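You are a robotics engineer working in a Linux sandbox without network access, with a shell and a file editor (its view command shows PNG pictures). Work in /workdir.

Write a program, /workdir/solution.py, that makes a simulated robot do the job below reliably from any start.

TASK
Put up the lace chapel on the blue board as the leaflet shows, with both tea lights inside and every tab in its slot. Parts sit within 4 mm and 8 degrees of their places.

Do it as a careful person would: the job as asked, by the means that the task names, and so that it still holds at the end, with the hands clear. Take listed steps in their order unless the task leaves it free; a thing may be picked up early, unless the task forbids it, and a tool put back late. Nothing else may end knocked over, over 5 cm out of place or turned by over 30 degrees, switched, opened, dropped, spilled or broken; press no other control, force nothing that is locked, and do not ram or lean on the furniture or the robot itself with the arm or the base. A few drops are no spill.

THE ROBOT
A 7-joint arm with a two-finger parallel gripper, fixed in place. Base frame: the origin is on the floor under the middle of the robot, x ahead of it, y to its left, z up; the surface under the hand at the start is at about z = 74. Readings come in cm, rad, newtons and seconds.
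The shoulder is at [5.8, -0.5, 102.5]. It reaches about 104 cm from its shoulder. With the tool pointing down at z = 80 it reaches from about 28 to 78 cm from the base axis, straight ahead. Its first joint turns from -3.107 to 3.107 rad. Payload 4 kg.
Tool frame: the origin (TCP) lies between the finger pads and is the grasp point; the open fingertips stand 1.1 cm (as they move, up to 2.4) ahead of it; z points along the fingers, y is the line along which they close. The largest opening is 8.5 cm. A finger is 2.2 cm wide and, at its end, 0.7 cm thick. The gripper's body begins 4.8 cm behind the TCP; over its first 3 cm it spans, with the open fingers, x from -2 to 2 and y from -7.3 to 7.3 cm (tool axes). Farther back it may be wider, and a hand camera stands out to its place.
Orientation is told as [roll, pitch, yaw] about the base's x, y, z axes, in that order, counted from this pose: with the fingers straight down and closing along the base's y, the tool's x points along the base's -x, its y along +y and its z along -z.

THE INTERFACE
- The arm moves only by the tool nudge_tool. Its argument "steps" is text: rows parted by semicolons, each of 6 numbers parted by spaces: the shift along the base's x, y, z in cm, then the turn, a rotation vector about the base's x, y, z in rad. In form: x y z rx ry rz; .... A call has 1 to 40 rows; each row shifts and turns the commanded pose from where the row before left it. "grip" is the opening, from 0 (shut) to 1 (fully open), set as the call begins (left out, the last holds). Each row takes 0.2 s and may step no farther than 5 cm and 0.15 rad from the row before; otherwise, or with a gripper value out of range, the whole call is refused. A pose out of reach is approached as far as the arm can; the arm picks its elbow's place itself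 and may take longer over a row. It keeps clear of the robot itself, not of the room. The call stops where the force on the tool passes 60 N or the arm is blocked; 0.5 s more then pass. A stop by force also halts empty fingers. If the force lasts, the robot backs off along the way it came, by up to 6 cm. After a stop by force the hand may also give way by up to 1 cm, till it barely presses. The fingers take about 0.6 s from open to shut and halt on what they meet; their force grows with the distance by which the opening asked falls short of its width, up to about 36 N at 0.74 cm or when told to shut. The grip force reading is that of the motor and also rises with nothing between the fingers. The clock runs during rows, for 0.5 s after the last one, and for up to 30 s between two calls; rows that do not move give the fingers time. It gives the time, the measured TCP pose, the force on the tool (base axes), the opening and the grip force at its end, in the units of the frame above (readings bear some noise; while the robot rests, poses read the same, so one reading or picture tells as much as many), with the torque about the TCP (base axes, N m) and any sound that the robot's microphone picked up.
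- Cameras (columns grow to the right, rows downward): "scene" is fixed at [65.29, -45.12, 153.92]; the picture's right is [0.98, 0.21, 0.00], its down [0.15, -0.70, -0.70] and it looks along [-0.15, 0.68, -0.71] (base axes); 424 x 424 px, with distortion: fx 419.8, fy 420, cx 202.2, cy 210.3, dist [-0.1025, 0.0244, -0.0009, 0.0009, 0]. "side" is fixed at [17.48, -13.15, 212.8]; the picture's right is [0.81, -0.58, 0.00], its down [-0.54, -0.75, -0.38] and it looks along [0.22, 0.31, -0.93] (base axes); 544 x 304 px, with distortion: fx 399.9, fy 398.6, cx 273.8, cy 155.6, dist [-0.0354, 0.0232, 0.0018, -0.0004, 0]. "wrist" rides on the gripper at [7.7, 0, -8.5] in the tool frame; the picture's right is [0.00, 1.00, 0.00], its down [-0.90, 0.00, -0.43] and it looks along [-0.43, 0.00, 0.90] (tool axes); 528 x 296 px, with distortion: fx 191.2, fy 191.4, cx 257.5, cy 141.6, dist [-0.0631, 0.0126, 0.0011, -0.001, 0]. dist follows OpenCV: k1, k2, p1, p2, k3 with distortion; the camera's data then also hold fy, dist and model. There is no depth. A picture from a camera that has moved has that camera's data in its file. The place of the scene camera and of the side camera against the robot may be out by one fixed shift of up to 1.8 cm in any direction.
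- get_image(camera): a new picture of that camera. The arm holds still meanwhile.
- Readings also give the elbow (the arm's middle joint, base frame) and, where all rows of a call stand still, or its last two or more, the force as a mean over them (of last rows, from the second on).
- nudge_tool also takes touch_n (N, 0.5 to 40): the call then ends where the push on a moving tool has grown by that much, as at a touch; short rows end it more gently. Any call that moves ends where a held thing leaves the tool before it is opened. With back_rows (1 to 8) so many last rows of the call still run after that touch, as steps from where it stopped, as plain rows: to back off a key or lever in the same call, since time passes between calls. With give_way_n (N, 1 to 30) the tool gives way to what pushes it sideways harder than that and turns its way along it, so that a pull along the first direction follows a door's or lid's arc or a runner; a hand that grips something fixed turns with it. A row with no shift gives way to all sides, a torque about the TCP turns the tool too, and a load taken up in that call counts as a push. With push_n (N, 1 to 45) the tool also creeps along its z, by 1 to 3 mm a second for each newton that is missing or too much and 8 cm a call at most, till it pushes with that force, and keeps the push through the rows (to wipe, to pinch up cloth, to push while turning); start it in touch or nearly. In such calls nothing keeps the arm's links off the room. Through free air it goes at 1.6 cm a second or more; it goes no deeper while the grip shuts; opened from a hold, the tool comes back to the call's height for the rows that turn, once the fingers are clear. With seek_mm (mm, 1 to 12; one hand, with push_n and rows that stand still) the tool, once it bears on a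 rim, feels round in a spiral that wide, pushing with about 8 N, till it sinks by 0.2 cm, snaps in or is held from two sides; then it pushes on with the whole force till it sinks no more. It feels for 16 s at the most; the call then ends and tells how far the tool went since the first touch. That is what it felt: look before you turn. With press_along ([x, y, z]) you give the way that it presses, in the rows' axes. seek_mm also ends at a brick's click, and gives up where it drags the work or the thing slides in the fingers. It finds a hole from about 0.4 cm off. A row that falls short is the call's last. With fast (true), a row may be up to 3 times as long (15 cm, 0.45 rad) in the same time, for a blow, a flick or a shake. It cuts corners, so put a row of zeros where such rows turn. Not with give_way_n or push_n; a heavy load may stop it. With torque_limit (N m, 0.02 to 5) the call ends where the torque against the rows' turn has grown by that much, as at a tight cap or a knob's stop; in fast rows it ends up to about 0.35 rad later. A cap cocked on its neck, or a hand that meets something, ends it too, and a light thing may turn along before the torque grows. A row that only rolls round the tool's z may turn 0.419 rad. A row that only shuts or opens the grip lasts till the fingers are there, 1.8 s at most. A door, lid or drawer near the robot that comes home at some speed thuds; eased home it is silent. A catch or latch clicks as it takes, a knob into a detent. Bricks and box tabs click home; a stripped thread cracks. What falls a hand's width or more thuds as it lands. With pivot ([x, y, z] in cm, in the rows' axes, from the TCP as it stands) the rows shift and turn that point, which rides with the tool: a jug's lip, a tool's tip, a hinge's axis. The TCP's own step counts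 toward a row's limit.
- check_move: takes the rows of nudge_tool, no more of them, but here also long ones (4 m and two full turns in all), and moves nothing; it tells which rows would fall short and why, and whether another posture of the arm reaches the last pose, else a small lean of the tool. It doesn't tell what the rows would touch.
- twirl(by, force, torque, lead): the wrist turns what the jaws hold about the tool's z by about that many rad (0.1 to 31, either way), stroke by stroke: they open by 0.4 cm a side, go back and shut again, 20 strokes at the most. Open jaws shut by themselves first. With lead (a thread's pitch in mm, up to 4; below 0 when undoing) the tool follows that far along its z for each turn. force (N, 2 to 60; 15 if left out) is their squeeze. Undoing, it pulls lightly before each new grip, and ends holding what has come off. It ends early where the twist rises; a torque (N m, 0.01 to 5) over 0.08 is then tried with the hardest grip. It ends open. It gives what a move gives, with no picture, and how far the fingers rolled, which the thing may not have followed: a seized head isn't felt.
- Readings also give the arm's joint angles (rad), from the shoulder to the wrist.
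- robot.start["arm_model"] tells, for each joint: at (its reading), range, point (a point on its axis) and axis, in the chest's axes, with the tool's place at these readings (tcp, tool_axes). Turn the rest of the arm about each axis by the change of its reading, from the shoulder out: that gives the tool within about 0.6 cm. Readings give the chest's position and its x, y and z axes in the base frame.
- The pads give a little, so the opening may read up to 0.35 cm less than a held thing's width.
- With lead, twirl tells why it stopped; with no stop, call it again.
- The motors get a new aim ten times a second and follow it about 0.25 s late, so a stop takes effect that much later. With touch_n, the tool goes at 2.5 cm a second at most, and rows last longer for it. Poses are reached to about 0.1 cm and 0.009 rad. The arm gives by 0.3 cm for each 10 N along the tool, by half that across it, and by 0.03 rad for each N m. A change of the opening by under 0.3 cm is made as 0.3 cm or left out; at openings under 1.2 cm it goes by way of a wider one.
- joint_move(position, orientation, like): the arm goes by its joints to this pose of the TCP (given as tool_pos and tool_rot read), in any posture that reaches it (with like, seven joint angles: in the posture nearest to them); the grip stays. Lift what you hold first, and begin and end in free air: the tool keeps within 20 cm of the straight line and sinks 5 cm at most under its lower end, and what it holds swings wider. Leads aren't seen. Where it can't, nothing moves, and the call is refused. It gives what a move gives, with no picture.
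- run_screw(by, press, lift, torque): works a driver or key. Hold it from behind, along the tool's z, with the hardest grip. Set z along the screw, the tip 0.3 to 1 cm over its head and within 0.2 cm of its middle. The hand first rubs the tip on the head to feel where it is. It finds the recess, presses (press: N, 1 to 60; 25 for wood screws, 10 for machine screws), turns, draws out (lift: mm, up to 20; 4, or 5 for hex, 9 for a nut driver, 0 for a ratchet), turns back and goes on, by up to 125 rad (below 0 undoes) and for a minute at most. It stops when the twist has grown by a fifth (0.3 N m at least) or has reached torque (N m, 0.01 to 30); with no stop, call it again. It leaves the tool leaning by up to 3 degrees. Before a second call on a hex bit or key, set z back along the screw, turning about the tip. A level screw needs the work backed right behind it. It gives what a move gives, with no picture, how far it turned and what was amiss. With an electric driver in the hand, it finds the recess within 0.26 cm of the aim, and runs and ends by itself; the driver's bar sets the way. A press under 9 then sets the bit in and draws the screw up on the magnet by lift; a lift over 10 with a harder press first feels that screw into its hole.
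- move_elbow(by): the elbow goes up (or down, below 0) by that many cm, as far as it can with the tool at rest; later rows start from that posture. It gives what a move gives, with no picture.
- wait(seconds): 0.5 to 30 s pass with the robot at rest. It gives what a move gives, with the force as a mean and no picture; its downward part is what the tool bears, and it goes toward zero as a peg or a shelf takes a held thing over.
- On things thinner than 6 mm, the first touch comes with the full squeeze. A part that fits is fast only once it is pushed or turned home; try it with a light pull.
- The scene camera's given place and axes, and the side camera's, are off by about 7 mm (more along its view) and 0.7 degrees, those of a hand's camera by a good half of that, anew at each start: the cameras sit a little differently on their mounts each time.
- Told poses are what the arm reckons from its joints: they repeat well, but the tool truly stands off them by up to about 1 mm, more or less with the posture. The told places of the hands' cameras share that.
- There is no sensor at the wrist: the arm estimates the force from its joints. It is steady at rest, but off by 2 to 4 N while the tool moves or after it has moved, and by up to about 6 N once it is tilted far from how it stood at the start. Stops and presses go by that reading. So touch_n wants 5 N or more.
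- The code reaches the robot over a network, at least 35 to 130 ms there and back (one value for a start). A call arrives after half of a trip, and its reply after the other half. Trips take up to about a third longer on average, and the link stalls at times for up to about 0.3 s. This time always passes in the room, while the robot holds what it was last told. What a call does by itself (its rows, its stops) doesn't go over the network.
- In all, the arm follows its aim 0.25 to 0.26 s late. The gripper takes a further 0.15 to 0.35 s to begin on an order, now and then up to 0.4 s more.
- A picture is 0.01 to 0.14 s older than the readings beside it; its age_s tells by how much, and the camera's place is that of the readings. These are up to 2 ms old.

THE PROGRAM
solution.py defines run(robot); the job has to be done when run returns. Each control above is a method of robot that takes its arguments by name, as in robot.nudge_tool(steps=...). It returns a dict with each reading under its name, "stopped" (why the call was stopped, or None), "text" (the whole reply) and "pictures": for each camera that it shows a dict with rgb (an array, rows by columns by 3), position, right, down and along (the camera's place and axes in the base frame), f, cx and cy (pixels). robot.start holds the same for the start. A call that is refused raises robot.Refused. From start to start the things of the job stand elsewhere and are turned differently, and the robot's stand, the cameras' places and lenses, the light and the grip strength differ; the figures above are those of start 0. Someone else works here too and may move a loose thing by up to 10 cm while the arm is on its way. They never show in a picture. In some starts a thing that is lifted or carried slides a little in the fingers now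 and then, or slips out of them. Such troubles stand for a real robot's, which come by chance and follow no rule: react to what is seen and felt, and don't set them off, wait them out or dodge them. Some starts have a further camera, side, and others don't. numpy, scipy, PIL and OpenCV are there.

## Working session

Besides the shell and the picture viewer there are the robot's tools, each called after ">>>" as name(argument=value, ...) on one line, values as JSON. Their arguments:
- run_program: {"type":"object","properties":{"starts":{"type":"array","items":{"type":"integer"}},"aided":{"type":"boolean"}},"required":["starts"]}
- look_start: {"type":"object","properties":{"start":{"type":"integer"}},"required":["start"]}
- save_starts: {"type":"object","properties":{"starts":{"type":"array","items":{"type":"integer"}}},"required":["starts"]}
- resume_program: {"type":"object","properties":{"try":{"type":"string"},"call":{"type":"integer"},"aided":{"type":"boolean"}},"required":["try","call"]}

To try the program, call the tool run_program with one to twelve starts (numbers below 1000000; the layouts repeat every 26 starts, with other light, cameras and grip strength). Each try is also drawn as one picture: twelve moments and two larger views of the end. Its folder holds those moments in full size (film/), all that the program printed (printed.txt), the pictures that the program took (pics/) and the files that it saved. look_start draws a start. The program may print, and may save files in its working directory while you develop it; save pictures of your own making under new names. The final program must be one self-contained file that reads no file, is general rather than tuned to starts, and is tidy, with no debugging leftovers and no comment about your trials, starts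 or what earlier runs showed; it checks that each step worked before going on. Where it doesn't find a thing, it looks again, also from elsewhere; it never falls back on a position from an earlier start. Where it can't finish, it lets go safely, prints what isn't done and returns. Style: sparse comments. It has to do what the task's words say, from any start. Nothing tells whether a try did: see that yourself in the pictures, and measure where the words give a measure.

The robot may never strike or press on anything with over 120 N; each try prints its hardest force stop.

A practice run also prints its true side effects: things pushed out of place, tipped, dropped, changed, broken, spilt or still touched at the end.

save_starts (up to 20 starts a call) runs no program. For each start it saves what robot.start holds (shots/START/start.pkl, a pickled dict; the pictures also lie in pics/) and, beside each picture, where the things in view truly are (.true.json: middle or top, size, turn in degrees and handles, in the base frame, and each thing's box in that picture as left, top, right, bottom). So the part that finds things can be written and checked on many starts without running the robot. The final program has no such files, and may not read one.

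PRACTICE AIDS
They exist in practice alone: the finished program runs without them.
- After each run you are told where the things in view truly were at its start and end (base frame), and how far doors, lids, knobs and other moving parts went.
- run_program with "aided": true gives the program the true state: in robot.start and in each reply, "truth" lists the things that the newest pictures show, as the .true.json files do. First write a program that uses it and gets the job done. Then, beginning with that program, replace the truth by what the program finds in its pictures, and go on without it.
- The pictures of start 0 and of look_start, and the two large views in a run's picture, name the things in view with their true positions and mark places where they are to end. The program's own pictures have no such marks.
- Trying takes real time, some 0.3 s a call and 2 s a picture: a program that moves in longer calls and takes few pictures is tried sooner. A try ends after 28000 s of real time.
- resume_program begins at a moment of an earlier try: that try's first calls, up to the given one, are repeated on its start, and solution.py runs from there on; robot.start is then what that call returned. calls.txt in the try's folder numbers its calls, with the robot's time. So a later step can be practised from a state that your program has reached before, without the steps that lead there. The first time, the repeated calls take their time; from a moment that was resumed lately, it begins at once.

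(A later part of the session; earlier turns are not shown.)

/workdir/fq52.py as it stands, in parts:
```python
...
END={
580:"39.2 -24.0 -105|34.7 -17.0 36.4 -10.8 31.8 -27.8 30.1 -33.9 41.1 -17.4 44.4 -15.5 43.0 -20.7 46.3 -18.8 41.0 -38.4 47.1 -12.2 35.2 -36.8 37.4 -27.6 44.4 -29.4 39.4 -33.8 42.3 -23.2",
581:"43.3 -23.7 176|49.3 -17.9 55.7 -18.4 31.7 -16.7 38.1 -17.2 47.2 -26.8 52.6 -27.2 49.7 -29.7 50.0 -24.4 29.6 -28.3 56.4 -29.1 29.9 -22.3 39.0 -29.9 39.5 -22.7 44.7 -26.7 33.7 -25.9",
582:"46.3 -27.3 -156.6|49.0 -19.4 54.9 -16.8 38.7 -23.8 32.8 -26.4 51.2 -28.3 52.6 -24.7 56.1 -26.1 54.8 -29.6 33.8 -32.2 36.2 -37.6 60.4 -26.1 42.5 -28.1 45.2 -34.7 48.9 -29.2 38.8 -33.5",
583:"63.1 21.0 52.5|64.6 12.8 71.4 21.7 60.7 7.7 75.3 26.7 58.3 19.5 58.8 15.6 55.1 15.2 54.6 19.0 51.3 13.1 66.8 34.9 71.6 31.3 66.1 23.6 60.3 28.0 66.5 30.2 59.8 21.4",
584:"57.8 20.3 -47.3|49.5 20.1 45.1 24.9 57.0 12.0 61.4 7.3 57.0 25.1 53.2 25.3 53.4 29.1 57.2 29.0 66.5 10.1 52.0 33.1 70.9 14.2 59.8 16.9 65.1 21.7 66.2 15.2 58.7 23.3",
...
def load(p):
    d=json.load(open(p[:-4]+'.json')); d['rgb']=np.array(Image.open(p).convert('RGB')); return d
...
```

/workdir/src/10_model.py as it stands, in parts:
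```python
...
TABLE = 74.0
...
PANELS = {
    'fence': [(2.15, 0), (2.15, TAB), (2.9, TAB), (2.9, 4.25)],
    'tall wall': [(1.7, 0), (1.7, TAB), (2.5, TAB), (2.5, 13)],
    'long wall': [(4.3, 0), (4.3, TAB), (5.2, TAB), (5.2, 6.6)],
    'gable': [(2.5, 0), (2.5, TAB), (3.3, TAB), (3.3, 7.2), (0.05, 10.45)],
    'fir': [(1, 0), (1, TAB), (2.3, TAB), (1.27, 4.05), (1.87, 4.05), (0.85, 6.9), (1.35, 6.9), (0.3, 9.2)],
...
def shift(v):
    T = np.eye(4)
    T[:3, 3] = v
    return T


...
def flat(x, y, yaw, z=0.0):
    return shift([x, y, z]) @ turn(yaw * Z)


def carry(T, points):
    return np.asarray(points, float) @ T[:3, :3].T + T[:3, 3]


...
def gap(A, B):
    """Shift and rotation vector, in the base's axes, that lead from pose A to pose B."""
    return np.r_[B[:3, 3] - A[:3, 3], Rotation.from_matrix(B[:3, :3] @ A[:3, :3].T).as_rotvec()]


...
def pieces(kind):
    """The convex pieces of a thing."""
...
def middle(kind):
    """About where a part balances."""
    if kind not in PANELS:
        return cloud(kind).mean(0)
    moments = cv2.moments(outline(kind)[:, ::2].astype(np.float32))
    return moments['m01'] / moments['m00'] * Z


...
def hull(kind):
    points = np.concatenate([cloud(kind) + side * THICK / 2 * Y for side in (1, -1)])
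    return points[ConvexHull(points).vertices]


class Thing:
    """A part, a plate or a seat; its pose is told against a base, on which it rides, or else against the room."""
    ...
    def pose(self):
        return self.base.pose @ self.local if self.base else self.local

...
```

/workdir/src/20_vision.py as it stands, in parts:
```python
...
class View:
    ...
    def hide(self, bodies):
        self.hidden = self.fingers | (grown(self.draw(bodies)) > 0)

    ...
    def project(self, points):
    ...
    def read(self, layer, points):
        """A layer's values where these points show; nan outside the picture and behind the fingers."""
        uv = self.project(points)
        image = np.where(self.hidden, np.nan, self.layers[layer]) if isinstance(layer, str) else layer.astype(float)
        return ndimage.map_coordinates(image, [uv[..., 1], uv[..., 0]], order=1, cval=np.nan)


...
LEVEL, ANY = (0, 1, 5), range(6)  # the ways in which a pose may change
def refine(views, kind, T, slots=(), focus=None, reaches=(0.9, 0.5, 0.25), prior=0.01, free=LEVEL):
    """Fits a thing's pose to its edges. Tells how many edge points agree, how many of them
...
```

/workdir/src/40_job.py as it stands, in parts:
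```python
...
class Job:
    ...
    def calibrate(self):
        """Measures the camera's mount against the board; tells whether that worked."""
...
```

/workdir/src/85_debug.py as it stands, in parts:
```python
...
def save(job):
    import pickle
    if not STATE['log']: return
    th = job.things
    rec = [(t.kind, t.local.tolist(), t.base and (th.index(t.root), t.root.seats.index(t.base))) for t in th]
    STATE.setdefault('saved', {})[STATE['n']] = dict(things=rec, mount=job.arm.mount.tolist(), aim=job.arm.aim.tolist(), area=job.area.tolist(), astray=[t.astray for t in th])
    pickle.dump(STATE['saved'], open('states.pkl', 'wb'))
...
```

View /workdir/v/b.png

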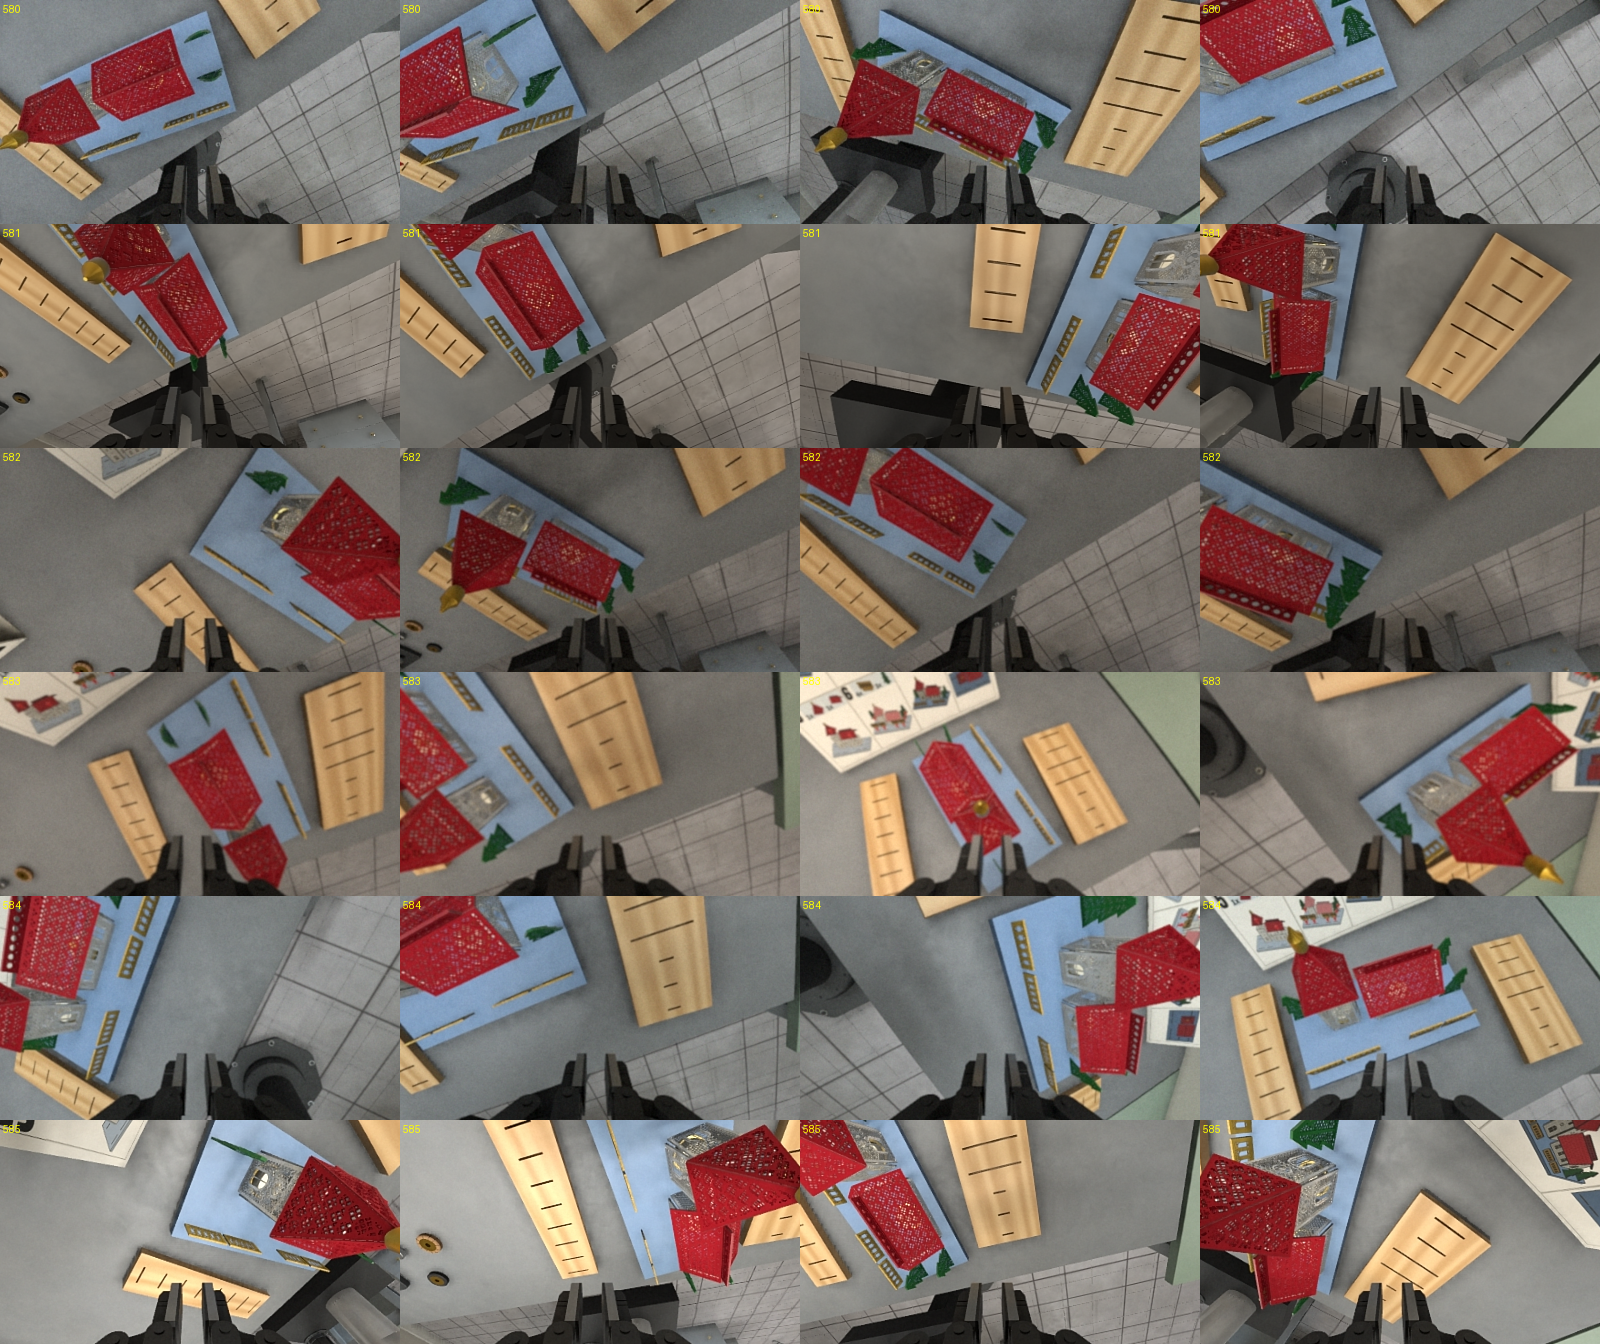

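```bash
cd /workdir && cat src/20_vision.py | sed -n 95,297p
```

```text
        ring = [dotted(rectangle(x + d, y + d, DECK), 2.5)[0] for d in (-0.6, -2.5, 1.2)]
        groups = [(colour, 0.7, ring[0]), (colour, 0.3, ring[1]), (colour, -0.7, ring[2])]
        for name, layer, z in (('fence', 'gold', 3.2), ('fir', 'green', 4.5)):
            spots = [(sx, d, z) for k, sx, _, _ in SEATS[kind] if k == name and kind != 'board' for d in (-0.7, 0.7)]
            if spots:
                groups += [(layer, 0.3, np.array(spots)), (layer, -0.3, np.array(spots) * [-1, 1, 1])]
        return groups
    if kind == 'leaflet':
        def frame(x, y):
            return on_leaflet(np.array([(a * x, b * y, 0) for a, b in product(np.linspace(-1, 1, 9), repeat=2)
                                        if max(abs(a), abs(b)) == 1]))
        return [('pale', 1, frame(19.8, 14.2)), ('pale', -0.7, frame(22, 16.4))]
    if kind == 'tea light':
        return [('pale', 0.7, circle(1.25, 1.8, 8)), ('pale', -0.7, circle(2.9, 1.8, 12)),
                ('grey', 0.3, circle(3.2, 1.8, 12))]
    if kind == 'roof':
        inner = np.r_[dotted(rectangle(5.9, 4.3, 0.6), 3)[0], dotted(rectangle(5.9, 0.9, 4), 4)[0]]
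        outer = np.r_[dotted(rectangle(7.3, 5.6, 0.6), 3)[0], rectangle(7.3, 3, 4)]
    else:
        inner = np.r_[dotted(rectangle(2.9, 2.9, 0.6), 2)[0], rectangle(1.2, 1.2, 4)]
        outer = np.r_[dotted(rectangle(4.2, 4.2, 0.6), 2)[0], dotted(rectangle(3.3, 3.3, 4), 3.3)[0]]
    return [('red', 1, inner), ('red', -0.8, outer)]


def search(views, groups, centre, span, cell, yaws, z=TABLE):
    """Matches a template all over a square; gives the best score, its yaw and the place of every cell."""
    pad = int(max(norm(points[:, :2], axis=1).max() for _, _, points in groups) / cell) + 2
    n = int(span / cell)
    grid = np.stack(np.meshgrid(*[np.arange(-n - pad, n + pad + 1) * cell] * 2, [0.0], indexing='ij'), -1)[:, :, 0]
    grid = grid + [centre[0], centre[1], z]

    @lru_cache(None)
    def plane(layer, height):
        values = np.array([view.read(layer, grid + height * Z) for view in views])
        mean = (np.nansum(values, 0) + 0.003) / (np.isfinite(values).sum(0) + 0.01)
        return mean.astype(np.float32)

    scores = np.zeros((len(yaws), 2 * n + 1, 2 * n + 1), np.float32)
    for score, yaw in zip(scores, yaws):
        for layer, weight, points in groups:
            cells = np.rint(carry(turn(yaw * Z), points)[:, :2] / cell).astype(int) + pad
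            score += weight / len(points) * sum(plane(layer, round(height, 1))[i:i + 2 * n + 1, j:j + 2 * n + 1]
                                                for (i, j), height in zip(cells, points[:, 2]))
    return scores.max(0), np.asarray(yaws)[scores.argmax(0)], grid[pad:-pad, pad:-pad]


def detect(views, kind, centre, span, count=1, z=TABLE):
    """The best few (score, pose) of a kind of thing in a square."""
    period = {'tea light': 0.01, 'spire': PI / 2, 'roof': PI, 'board': PI}.get(kind, 2 * PI)
    cell = 0.5 if kind in ('tea light', 'spire') else 1
    scores, yaws, grid = search(views, template(kind), centre, span, cell, np.arange(0, period, 0.07), z)
    found = []
    for _ in range(count):
        best = np.unravel_index(scores.argmax(), scores.shape)
        scores[norm(grid - grid[best], axis=-1) < (30 if kind == 'leaflet' else 3)] = -1
        fine, yaw, place = search(views, template(kind), grid[best], 1.5, cell / 3,
                                  yaws[best] + np.linspace(-0.06, 0.06, 7), z)
        best = np.unravel_index(fine.argmax(), fine.shape)
        found.append((float(fine[best]), flat(*place[best][:2], yaw[best], z)))
    return sorted(found, key=lambda item: -item[0])


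class Marks:
    """Points of a thing's edges, and the rays along which one view saw them."""

    def __init__(self, view, points, tangents, seen, visible, good, weight=1.0):
        good = good & visible
        self.view, self.points, self.tangents, self.expected = view, points[good], tangents[good], tangents[visible]
        self.rays = unit(carry(inv(view.pose), seen[good]))
        self.weights = np.full(good.sum(), weight)

    def misfit(self, T, camera=None):
        camera = inv(T) @ (self.view.pose if camera is None else camera)
        normals = unit(np.cross(self.rays @ camera[:3, :3].T, self.tangents))
        return ((self.points - camera[:3, 3]) * normals).sum(1)


def profiles(view, layer, points, tangents, across, offsets, length=0.3):
    grid = (points[:, None, None] + across[:, None, None] * offsets[:, None, None]
            + tangents[:, None, None] * np.linspace(-length, length, 5)[:, None])
    return view.read(layer, grid).mean(-1)


def edge_marks(view, T, points, tangents, across, reach, layer, gate, weight=1.0):
    """Finds where a layer falls most steeply on the way out across each edge point."""
    spots, along, across = carry(T, points), tangents @ T[:3, :3].T, across @ T[:3, :3].T
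    offsets = np.arange(-reach - 0.3, reach + 0.31, 0.04)
    values = profiles(view, layer, spots, along, across, offsets, 0.2)
    whole = np.isfinite(values).all(1)
    values = np.nan_to_num(values)
    fall = -ndimage.gaussian_filter1d(values, 1.5, order=1, mode='nearest')
    rows, k = np.arange(len(points)), fall[:, 7:-7].argmax(1) + 7
    before, peak, after = fall[rows, k - 1], fall[rows, k], fall[rows, k + 1]
    offset = offsets[k] + 0.02 * np.clip((after - before) / (2 * peak - before - after + 1e-9), -1, 1)
    seen = spots + across * offset[:, None]
    good = ((peak >= np.maximum(before, after)) & (values[rows, k + 6] < 0.85 * values[rows, k - 6])
            & (view.read(view.layers[gate], seen - 0.35 * across) > 0.5))
    return Marks(view, points, tangents, seen, whole, good, weight)


def slot_marks(view, T, seats, reach, layer='b', gate='blue'):
    """Finds the middle lines of a plate's empty slots."""
    lines = [dotted(carry(seat.local, [(side * PANELS[seat.kind][0][0], 0, TAB) for side in (-1, 1)]), 0.6, False, 0.5)
             for seat in seats]
    points, tangents = map(np.concatenate, zip(*lines))
    spots, along = carry(T, points), tangents @ T[:3, :3].T
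    across = np.cross(along, Z)
    offsets = np.linspace(-reach - 0.3, reach + 0.3, 45)
    values = profiles(view, layer, spots, along, across, offsets)
    dark = np.nan_to_num(1 - values / (np.linspace(values[:, :3].mean(1), values[:, -3:].mean(1), 45).T + 1e-6))
    depth = dark.max(1)
    weights = np.clip(dark - 0.3 * depth[:, None], 1e-9, None)
    seen = spots + across * (weights @ offsets / weights.sum(1))[:, None]
    sides = profiles(view, gate, spots, along, across, offsets[[0, -1]])
    return Marks(view, points, tangents, seen, np.isfinite(values).all(1), (depth > 0.25) & (sides > 0.5).all(1))


def slot_end_marks(view, T, seats, reach, layer, gate):
    points = np.array([carry(seat.local, (side * (PANELS[seat.kind][0][0] + PLAY), 0, TAB))
                       for seat in seats for side in (-1, 1)])
    inward = np.array([-side * seat.local[:3, 0] for seat in seats for side in (-1, 1)])
    return edge_marks(view, T, points, np.cross(Z, inward), inward, reach, layer, gate)


def silhouette(view, T, kind):
    """Points of a part's silhouette, with the direction along it and the way out at each."""
    bodies = pieces(kind)
    hulls = [body[cv2.convexHull(view.project(carry(T, body)).astype(np.float32), returnPoints=False)[:, 0]]
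             for body in bodies]
    points, tangents = map(np.concatenate, zip(*[dotted(corners, 0.6, trim=0.3) for corners in hulls]))
    across = unit(np.cross(tangents, points - (inv(T) @ view.pose)[:3, 3]))
    rim = view.read(view.draw([carry(T, body) for body in bodies]), carry(T, points + 0.3 * across)) < 0.5
    return points[rim], tangents[rim], across[rim]


def find_marks(view, kind, T, reach, slots=()):
    if kind in ('roof', 'spire'):
        return [edge_marks(view, T, *silhouette(view, T, kind), reach, 'red', 'red')]
    if kind in PANELS or kind == 'tea light' and T[2, 2] < 0.98:
        return [rim_marks(view, T, kind, reach)]
    if kind == 'tea light':
        outward = circle(1, 0, 32)
        return [edge_marks(view, T, circle(1.8, 1.8, 32), np.cross(Z, outward), outward, reach, 'r', 'light')]
    points, tangents = dotted(rectangle(*PLATES[kind], DECK), 0.7, trim=0.6)
    colours = ('b', 'blue') if kind == 'board' else ('r', 'yellow')
    marks = [edge_marks(view, T, points, tangents, np.cross(tangents, Z), reach, *colours, 0.3)]
    return marks + [find(view, T, slots, min(reach, 0.6), *colours) for find in (slot_marks, slot_end_marks) if slots]


def spread(tangents):
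    return tangents[:, :2].T @ tangents[:, :2]


Fit = namedtuple('Fit', 'pose count support share')
LEVEL, ANY = (0, 1, 5), range(6)  # the ways in which a pose may change


def refine(views, kind, T, slots=(), focus=None, reaches=(0.9, 0.5, 0.25), prior=0.01, free=LEVEL):
    """Fits a thing's pose to its edges. Tells how many edge points agree, how many of them
    in the least sure direction, and what share that is of those in sight."""
    free = np.eye(6)[[i for i in free if (kind, i) != ('tea light', 5)]]
    x, stiffness = np.zeros(len(free)), prior * np.diag(free @ np.repeat([1, 150 if kind in PLATES else 5], 3))

    def pose(x):
        return T @ moved(np.eye(4), x @ free)

    def misfit(x):
        U = pose(x)
        return np.concatenate([m.misfit(U) for m in marks])

    for reach in reaches:
        marks = [m for view in views for m in find_marks(view, kind, pose(x), reach, slots)]
        weights = np.concatenate([m.weights if focus is None else m.weights / (1 + norm(m.points - focus, axis=1) / 6)
                                  for m in marks])
        for scale in np.geomspace(reach, reach / 4, 5):
            error = misfit(x)
            trust = weights / np.sqrt(1 + (error / scale) ** 4)
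            slope = np.array([(misfit(x + 1e-4 * e) - error) / 1e-4 * trust for e in np.eye(len(x))])
            x -= np.linalg.solve(slope @ slope.T + stiffness, slope @ (error * trust) + stiffness @ x)
    agree = np.concatenate([m.tangents for m in marks])[abs(misfit(x)) < 0.6 * reach]
    expected = spread(np.concatenate([m.expected for m in marks]))
    share = eigvalsh(spread(agree) + np.eye(2), expected + np.eye(2))[0]
    return Fit(pose(x), len(agree), eigvalsh(spread(agree))[0], share)


def calibrate(views, T, slots):
    """Fits the camera's error on its mount, and the board's pose, to views of the board's slots.
    Also tells what share of the slots' points agree with the result."""
    x = np.zeros(9)

    def mount(x):
        return shift(x[3:6]) @ turn(x[6:])

    for reaches in ((1.5, 0.9, 0.5, 0.25), (0.5, 0.25), (0.25,)):
        marks = []
        for view in views:
            view.pose = view.told @ mount(x)
            seen = refine([view], 'board', T @ flat(*x[:3]), slots, reaches=reaches, free=(0, 1, 2, 5)).pose
            marks += find_marks(view, 'board', seen, 0.25, slots)[1:]
        fit = least_squares(lambda x: np.concatenate([m.misfit(T @ flat(*x[:3]), m.view.told @ mount(x)) for m in marks]
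                                                     + [x[3:6] / 20, x[6:] * 2]), x, loss='soft_l1', f_scale=0.03)
        x = fit.x
    return (abs(fit.fun) < 0.05).sum() / (50 + sum(len(m.expected) for m in marks)), mount(x), T @ flat(*x[:3])
```

```bash
cd /workdir && cat > q585.py <<'E'
import sys
from fq52 import *
def go(n,draw):
    b,p=END[n].split('|'); b=np.array(b.split(),float)
    B=Thing('board',flat(b[0],b[1],np.radians(b[2]),TABLE)); true=B.pose
    slots=[s for s in B.seats if s.kind in PANELS]
    ps=sorted(glob.glob(f'runs/052_start{n}/pics/*_wrist.png'),key=lambda p:int(p.split('/')[-1].split('_')[0]))
    ps=ps[-open(f'runs/052_start{n}/calls.txt').read().count('get_image'):]
    share,mount,B.local=calibrate([View(load(q),0,np.eye(4)) for q in ps[6:14]],B.pose,slots)
    V=[View(load(q),1.3,mount) for q in ps[-7:]]
    tops=[s for s in B.seats if s.kind in('roof','spire')]
    for v in V: v.hide([carry(o.pose,hull(o.kind)) for o in B.seats])
    f=refine(V,'board',true); print(n,'board',gap(true,f.pose).round(3),f[1:],share); B.local=f.pose
    for s in tops:
        for v in V: v.hide([carry(o.pose,hull(o.kind)) for o in tops if o is not s])
        for free,re in ((ANY,(0.9,.5,.25)),(LEVEL,(.35,.25)),(LEVEL,(.9,.5,.25))):
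            f=refine(V,s.kind,s.pose,free=free,reaches=re); e=gap(np.eye(4),inv(s.pose@shift(middle(s.kind)))@f.pose@shift(middle(s.kind)))
            print('  ',s.kind,free,e[:3].round(2),np.degrees(e[3:]).round(1),np.round(f[1:],2))
            if free is ANY and s.kind=='spire': F=f.pose
    if draw:
        s=[s for s in tops if s.kind=='spire'][0]; tiles=[]
        for v in V:
            a=np.ascontiguousarray(v.lens['rgb'].copy())
            for T,c in ((s.pose,(0,255,0)),):
                for body in pieces('spire'):
                    h=cv2.convexHull(v.project(carry(T,body)).astype(np.float32)); cv2.polylines(a,[np.rint(h).astype(np.int32)],True,c,1)
            tiles.append(a)
        tiles+=[0*tiles[0]]*2
        Image.fromarray(np.vstack([np.hstack(tiles[i:i+3]) for i in (0,3,6)])).save('v/a.png')
go(585,1); go(589,0); go(590,0)
E
rm -f v/a.png; python3 q585.py
```

```text
585 board [ 0.02  -0.025  0.     0.     0.     0.003] (363, np.float64(74.99999999999113), np.float64(0.996551724137931)) 0.8204833141542003
   spire range(0, 6) [-0.54  0.35  0.14] [ -7.1 -13.8   2. ] [167.    59.33   0.91]
   spire (0, 1, 5) [-0.    0.03 -0.  ] [0.  0.  2.7] [82.   30.34  0.44]
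   spire (0, 1, 5) [-0.    0.03 -0.  ] [0.  0.  2.7] [82.   30.34  0.44]
   roof range(0, 6) [0.04 0.06 0.02] [-0.1  0.2  0.4] [435.    86.22   0.95]
   roof (0, 1, 5) [ 0.04  0.06 -0.  ] [0.  0.  0.4] [439.    88.23   0.95]
   roof (0, 1, 5) [ 0.04  0.06 -0.  ] [0.  0.  0.4] [439.    88.23   0.95]
589 board [-0.011  0.002  0.     0.     0.    -0.   ] (469, np.float64(141.99999999998317), np.float64(0.9862068965517241)) 0.8224917309812569
   spire range(0, 6) [-0.08 -0.11  0.13] [ 1.6 -2.3 -0.4] [212.    77.8    0.92]
   spire (0, 1, 5) [-0.   -0.01 -0.  ] [0. 0. 0.] [186.    73.07   0.87]
   spire (0, 1, 5) [-0.   -0.01 -0.  ] [0. 0. 0.] [187.    73.99   0.87]
   roof range(0, 6) [ 0.05  0.04 -0.01] [-0.1  0.1 -0.1] [347.    75.12   0.93]
   roof (0, 1, 5) [ 0.04  0.04 -0.  ] [ 0.   0.  -0.1] [344.    74.62   0.92]
   roof (0, 1, 5) [ 0.04  0.04 -0.  ] [ 0.   0.  -0.1] [345.    74.62   0.93]
590 board [-0.047  0.004  0.     0.     0.     0.007] (374, np.float64(105.99999999998761), np.float64(0.8991596638655478)) 0.7787418655097614
   spire range(0, 6) [ 0.16  0.12 -0.34] [-0.9  0.9  0.3] [159.    53.37   0.76]
   spire (0, 1, 5) [ 0.03 -0.02  0.  ] [0.  0.  0.9] [144.    48.27   0.63]
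   spire (0, 1, 5) [ 0.03 -0.02  0.  ] [0.  0.  0.7] [142.    47.27   0.61]
   roof range(0, 6) [ 0.    0.16 -0.02] [-0.  -0.5  0.1] [397.    69.07   0.83]
   roof (0, 1, 5) [ 0.01  0.14 -0.  ] [0.  0.  0.5] [389.    67.06   0.81]
   roof (0, 1, 5) [ 0.01  0.14 -0.  ] [0.  0.  0.5] [387.    66.05   0.8 ]
```

View /workdir/v/a.png

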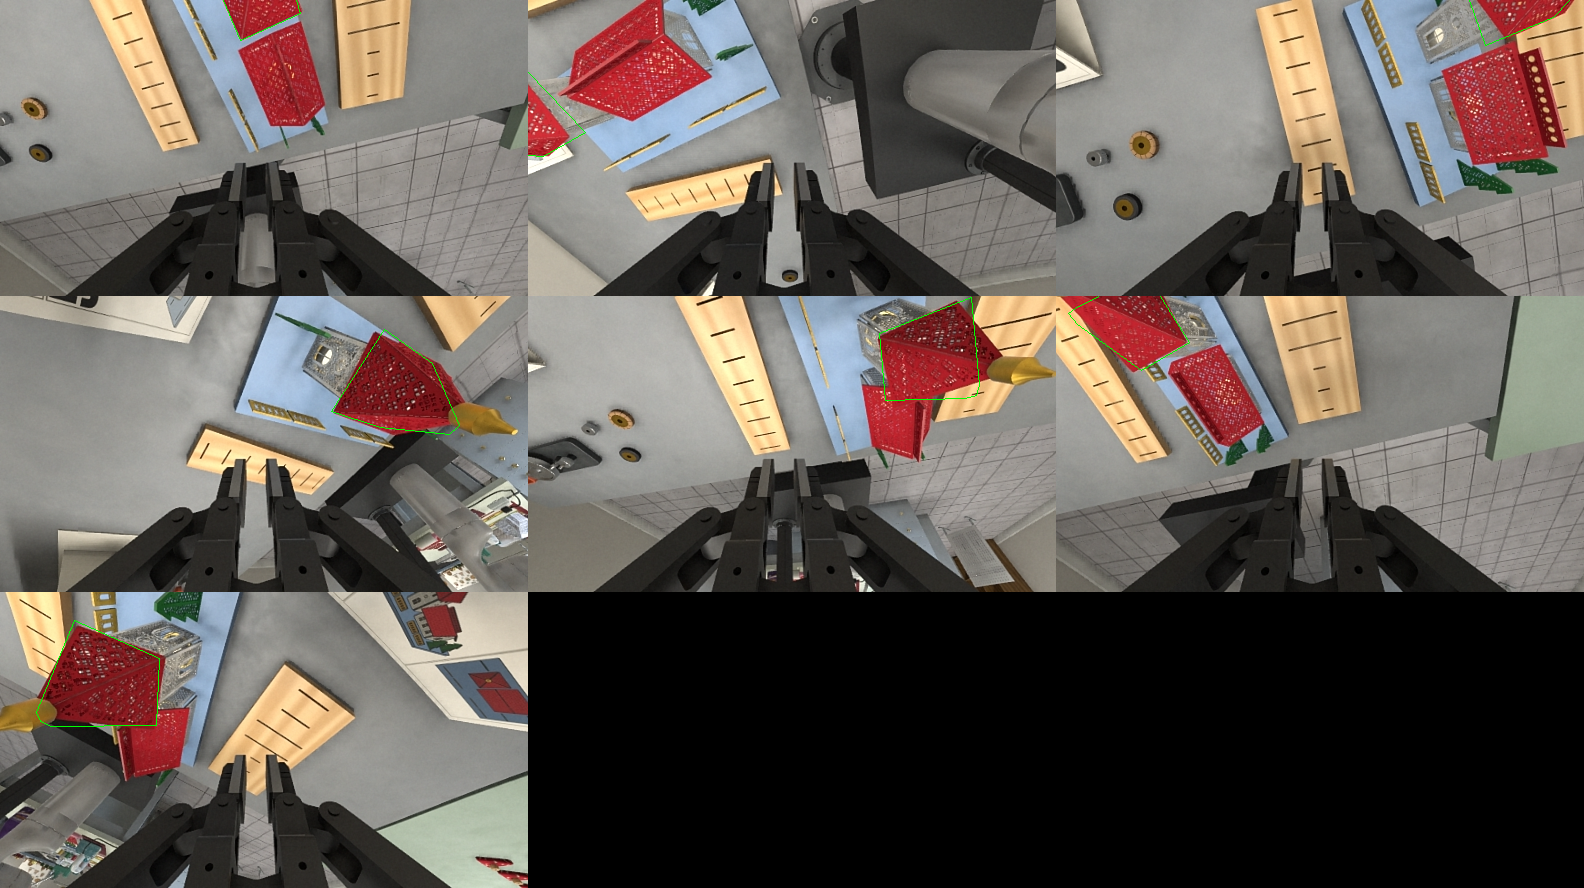

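```bash
cd /workdir && cat > q585b.py <<'E'
import sys
from fq52 import *
n=585
b,p=END[n].split('|'); b=np.array(b.split(),float)
B=Thing('board',flat(b[0],b[1],np.radians(b[2]),TABLE)); true=B.pose
slots=[s for s in B.seats if s.kind in PANELS]
ps=sorted(glob.glob(f'runs/052_start{n}/pics/*_wrist.png'),key=lambda p:int(p.split('/')[-1].split('_')[0]))
L=[l.split() for l in open(f'runs/052_start{n}/calls.txt') if 'get_image' in l]
ps=ps[-len(L):]
share,mount,B.local=calibrate([View(load(q),0,np.eye(4)) for q in ps[6:14]],B.pose,slots)
s=[s for s in B.seats if s.kind=='spire'][0]
for i,(q,l) in enumerate(zip(ps,L)):
    if i<60: continue
    v=View(load(q),1.3,mount)
    f=refine([v],'spire',s.pose,free=ANY,prior=.3)
    if f.count>15:
        e=gap(np.eye(4),inv(s.pose@shift(middle(s.kind)))@f.pose@shift(middle(s.kind)))
        print(i,l[:3],q[-13:-10],e[:3].round(1),np.degrees(e[3:]).round(0),f.count,round(f.share,2))
print(len(ps))
E
python3 q585b.py
```

```text
98 ['395', '600.5', 's'] 438 [ 0.5 -0.3  0.1] [ 3.  4. -2.] 25 0.45
99 ['404', '610.0', 's'] 447 [-0.2 -0.   0.1] [-2. -8.  2.] 35 0.52
103 ['416', '631.5', 's'] 460 [-0.8  0.5  0.1] [-10. -15.   2.] 33 0.88
113 ['473', '710.1', 's'] 519 [-0.5  0.3  0.4] [ -7. -12.   2.] 50 0.85
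118 ['501', '749.4', 's'] 548 [-0.4  0.5  0.1] [-5. -6.  1.] 20 1.0
123 ['533', '789.5', 's'] 581 [-0.7  0.4  0.1] [ -6. -11.  -0.] 22 0.92
126 ['539', '801.0', 's'] 587 [-0.7  0.4  0.2] [ -7. -10.  -0.] 30 1.0
127 ['541', '803.8', 's'] 589 [-0.6  0.5  0.3] [ -8. -13.   1.] 50 0.88
128 ['543', '805.8', 's'] 591 [-0.6  0.3  0.2] [ -8. -11.   2.] 21 1.0
131 ['560', '861.6', 's'] 610 [-0.7  0.2  0.3] [ -6. -14.   1.] 52 0.92
138 ['587', '895.0', 's'] 637 [-0.4  0.5  0.1] [-4. -8.  1.] 29 0.89
154 ['646', '1018.7', 's'] 699 [-0.3 -0.1 -0.1] [-1. -4.  3.] 28 0.83
162 ['711', '1090.4', 's'] 765 [-0.2  0.1  0. ] [-1. -1.  0.] 20 0.89
163 ['713', '1094.5', 's'] 767 [-0.9  0.3  0. ] [ -7. -14.   2.] 22 1.0
164 ['715', '1098.1', 's'] 769 [-0.5  0.5  0.2] [ -7. -11.   2.] 20 0.93
165 ['717', '1101.9', 's'] 771 [-0.8  0.6  0.2] [-10. -14.   1.] 53 0.76
166 ['719', '1104.5', 's'] 773 [-0.6  0.3  0. ] [ -6. -11.   3.] 32 0.57
167 ['721', '1107.7', 's'] 775 [-0.5  0.3  0.2] [ -7. -10.   1.] 35 0.92
168 ['723', '1110.3', 's'] 777 [-0.5  0.2  0.1] [-2. -8.  4.] 39 0.45
169
```

View /workdir/runs/052_start585/film.png

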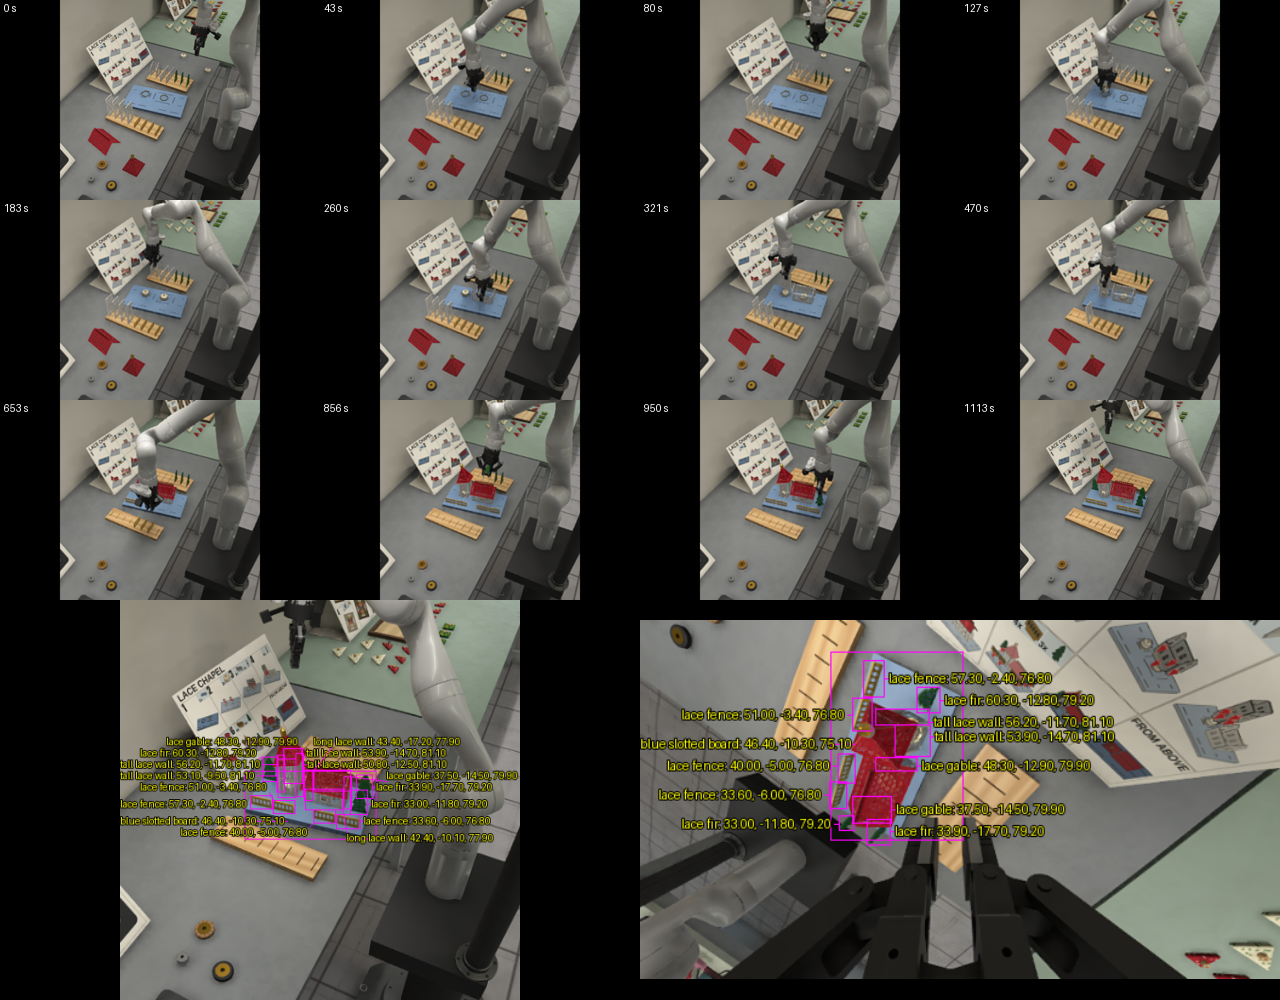

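```bash
cd /workdir && sed -n 378,408p runs/052_start585/calls.txt | cut -c1-170; rm -f v/a.png; python3 - <<'E'
import glob,numpy as np
from PIL import Image,ImageDraw
ps=sorted(glob.glob('runs/052_start585/pics/*_wrist.png'),key=lambda p:int(p.split('/')[-1].split('_')[0]))[-169:]
t=[]
for i in range(92,101):
    a=Image.open(ps[i]).convert('RGB'); ImageDraw.Draw(a).text((3,3),str(i),fill='yellow'); t.append(np.array(a))
Image.fromarray(np.vstack([np.hstack(t[i:i+3]) for i in (0,3,6)])).save('v/a.png')
E
cat src/30_arm.py; grep -n "spire" src/10_model.py src/25_fallen.py
```

```text
378 576.8 s nudge_tool
379 578.3 s nudge_tool
380 580.2 s nudge_tool
381 580.3 s get_image
382 584.4 s nudge_tool
383 585.9 s nudge_tool
384 586.0 s get_image
385 587.1 s nudge_tool
386 587.2 s get_image
387 588.0 s nudge_tool
388 590.2 s nudge_tool
389 592.0 s nudge_tool
390 592.0 s get_image
391 593.6 s nudge_tool
392 599.2 s nudge_tool
393 599.2 s get_image
394 600.4 s nudge_tool
395 600.5 s get_image
396 601.2 s nudge_tool
397 603.4 s nudge_tool
398 604.1 s nudge_tool
399 604.9 s nudge_tool
400 605.6 s nudge_tool
401 606.5 s nudge_tool
402 608.0 s nudge_tool
403 610.0 s nudge_tool
404 610.0 s get_image
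405 616.6 s nudge_tool
406 618.1 s nudge_tool
407 618.2 s get_image
408 619.8 s nudge_tool


# ---------------------------------------------------------------- moving

class Arm:
    def __init__(self, robot):
        self.robot, self.mount, self.least_opening = robot, np.eye(4), 0
        self.take(robot.start)
        self.aim = self.pose

    def take(self, reply):
        self.pose = shift(reply['tool_pos']) @ turn(Rotation.from_euler('xyz', reply['tool_rot']).as_rotvec()) @ DOWN
        self.force, self.opening = np.array(reply['force'], float), reply['grip_width']
        self.angles = np.array(reply['joint angles'])

    def look(self):
        return View(self.robot.get_image(camera='wrist')['pictures']['wrist'], self.opening, self.mount)

    def unwind(self, T):
        """Goes to a pose by the joints, so that the elbow ends up."""
        orientation = Rotation.from_matrix((T @ DOWN)[:3, :3]).as_euler('xyz')
        self.take(self.robot.joint_move(position=T[:3, 3].tolist(), orientation=orientation.tolist(),
                                        like=np.insert(joints(T)[0], 2, 0).tolist()))
        self.aim = self.pose

    def lift_elbow(self):
        if abs(self.angles[2]) > 0.5:
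            self.take(self.robot.move_elbow(by=30))
            self.aim = self.pose

    def follow(self, path, pace=4.5, opening=None, touch=None, free=True):
        """Moves through the poses, by at most `pace` a row; tells whether a touch ended the move."""
        rows = []
        for A, B in zip([self.aim] + path, path):
            step = gap(A, B)
            count = max(1, int(np.ceil(max(norm(step[:3]) / pace, norm(step[3:]) / 0.14))))
            rows += [step / count] * count
        options = {} if opening is None else {'grip': opening / 8.5}
        if touch:
            options['touch_n'] = touch
        for chunk in np.array_split(rows, (len(rows) + 39) // 40):
            steps = '; '.join(' '.join(f'{v:.5f}' for v in row) for row in chunk)
            reply = self.robot.nudge_tool(steps=steps, **options)
            self.take(reply)
            self.aim, reason = reduce(moved, chunk, self.aim), reply['stopped']
            if 'out of reach' in reply['text'] and away(self.aim, self.pose) > (2.5 if free and not touch else 0.3):
                reason = reason or 'a pose was out of reach'
            if self.least_opening and self.opening < self.least_opening:
                reason = 'the part left the tool'
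            if reason:
                self.aim = self.pose
                if 'left the tool' in reason and not self.least_opening:
                    return self.follow(path, pace, opening, touch, free)
                if 'as was asked' in reason:
                    return True
                raise (Dropped if 'left the tool' in reason else Trouble)(reason.split(';')[0])
        error = gap(path[-1], self.pose)
        self.aim = moved(path[-1], error * (0 if not free else 1 if norm(error[:3]) > 0.5 else 0.2))
        return False

    def grip(self, opening):
        self.follow([self.aim] * 3, opening=opening, free=False)

    def steer(self, goal, point):
        """The aim that brings a point of the tool over its place at `goal`, allowing for the arm's present error."""
        error = carry(self.aim, point) - carry(self.pose, point)
        return shift(np.clip(error, -0.12, 0.12) * [0.8, 0.8, 0]) @ goal

    def press(self, goal, point, beyond=0.35):
        """Sinks in small steps till something bears the tool; gives the height that is left over the goal."""
        rest, height = self.force[2], self.aim[2, 3] - goal[2, 3]
        while height > -beyond:
            height -= 0.2
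            self.follow([self.steer(raised(goal, height), point)], free=False)
            lag, push = self.pose[2, 3] - self.aim[2, 3], self.force[2] - rest
            trace('   h %.2f lag %.2f push %.1f err' % (height, lag, push), np.round(carry(self.pose, point) - carry(goal, point), 2)[:2])
            if push > 8 or (push > 3 and lag > 0.2) or lag > 0.35:
                break
        return self.pose[2, 3] - goal[2, 3]
src/10_model.py:34:HEIGHT = {**{kind: half[-1][1] for kind, half in PANELS.items()}, 'tea light': 3, 'roof': 6.55, 'spire': 9.9}
src/10_model.py:45:              ('tall wall', -4, 2.8, 3), ('spire', -6.8, 2.8, 0), ('roof', 3.9, 2.8, 0),
src/10_model.py:52:SEAT_HEIGHT = {'tea light': DECK, 'roof': 6.45, 'spire': 11.8}
src/10_model.py:53:STEPS = [('tea light',), ('long wall', 'gable'), ('tall wall',), ('spire', 'roof'), ('fence',), ('fir',)]
src/10_model.py:165:    if kind == 'spire':
src/25_fallen.py:18:                                ([carry(thing.pose, hull('spire'))] if thing.kind == 'spire' else thing.bodies)]))
src/25_fallen.py:31:        explained = cover(kind, 'leaflet', 'tea light', 'roof', 'spire') | rings
src/25_fallen.py:32:    elif kind in ('fir', 'roof', 'spire'):
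src/25_fallen.py:34:        explained = cover('leaflet', *([kind] if kind == 'fir' else ['roof', 'spire']))
src/25_fallen.py:53:        view.hide([body for thing in things if thing.kind in ('roof', 'spire', 'leaflet') for body in thing.bodies])
```

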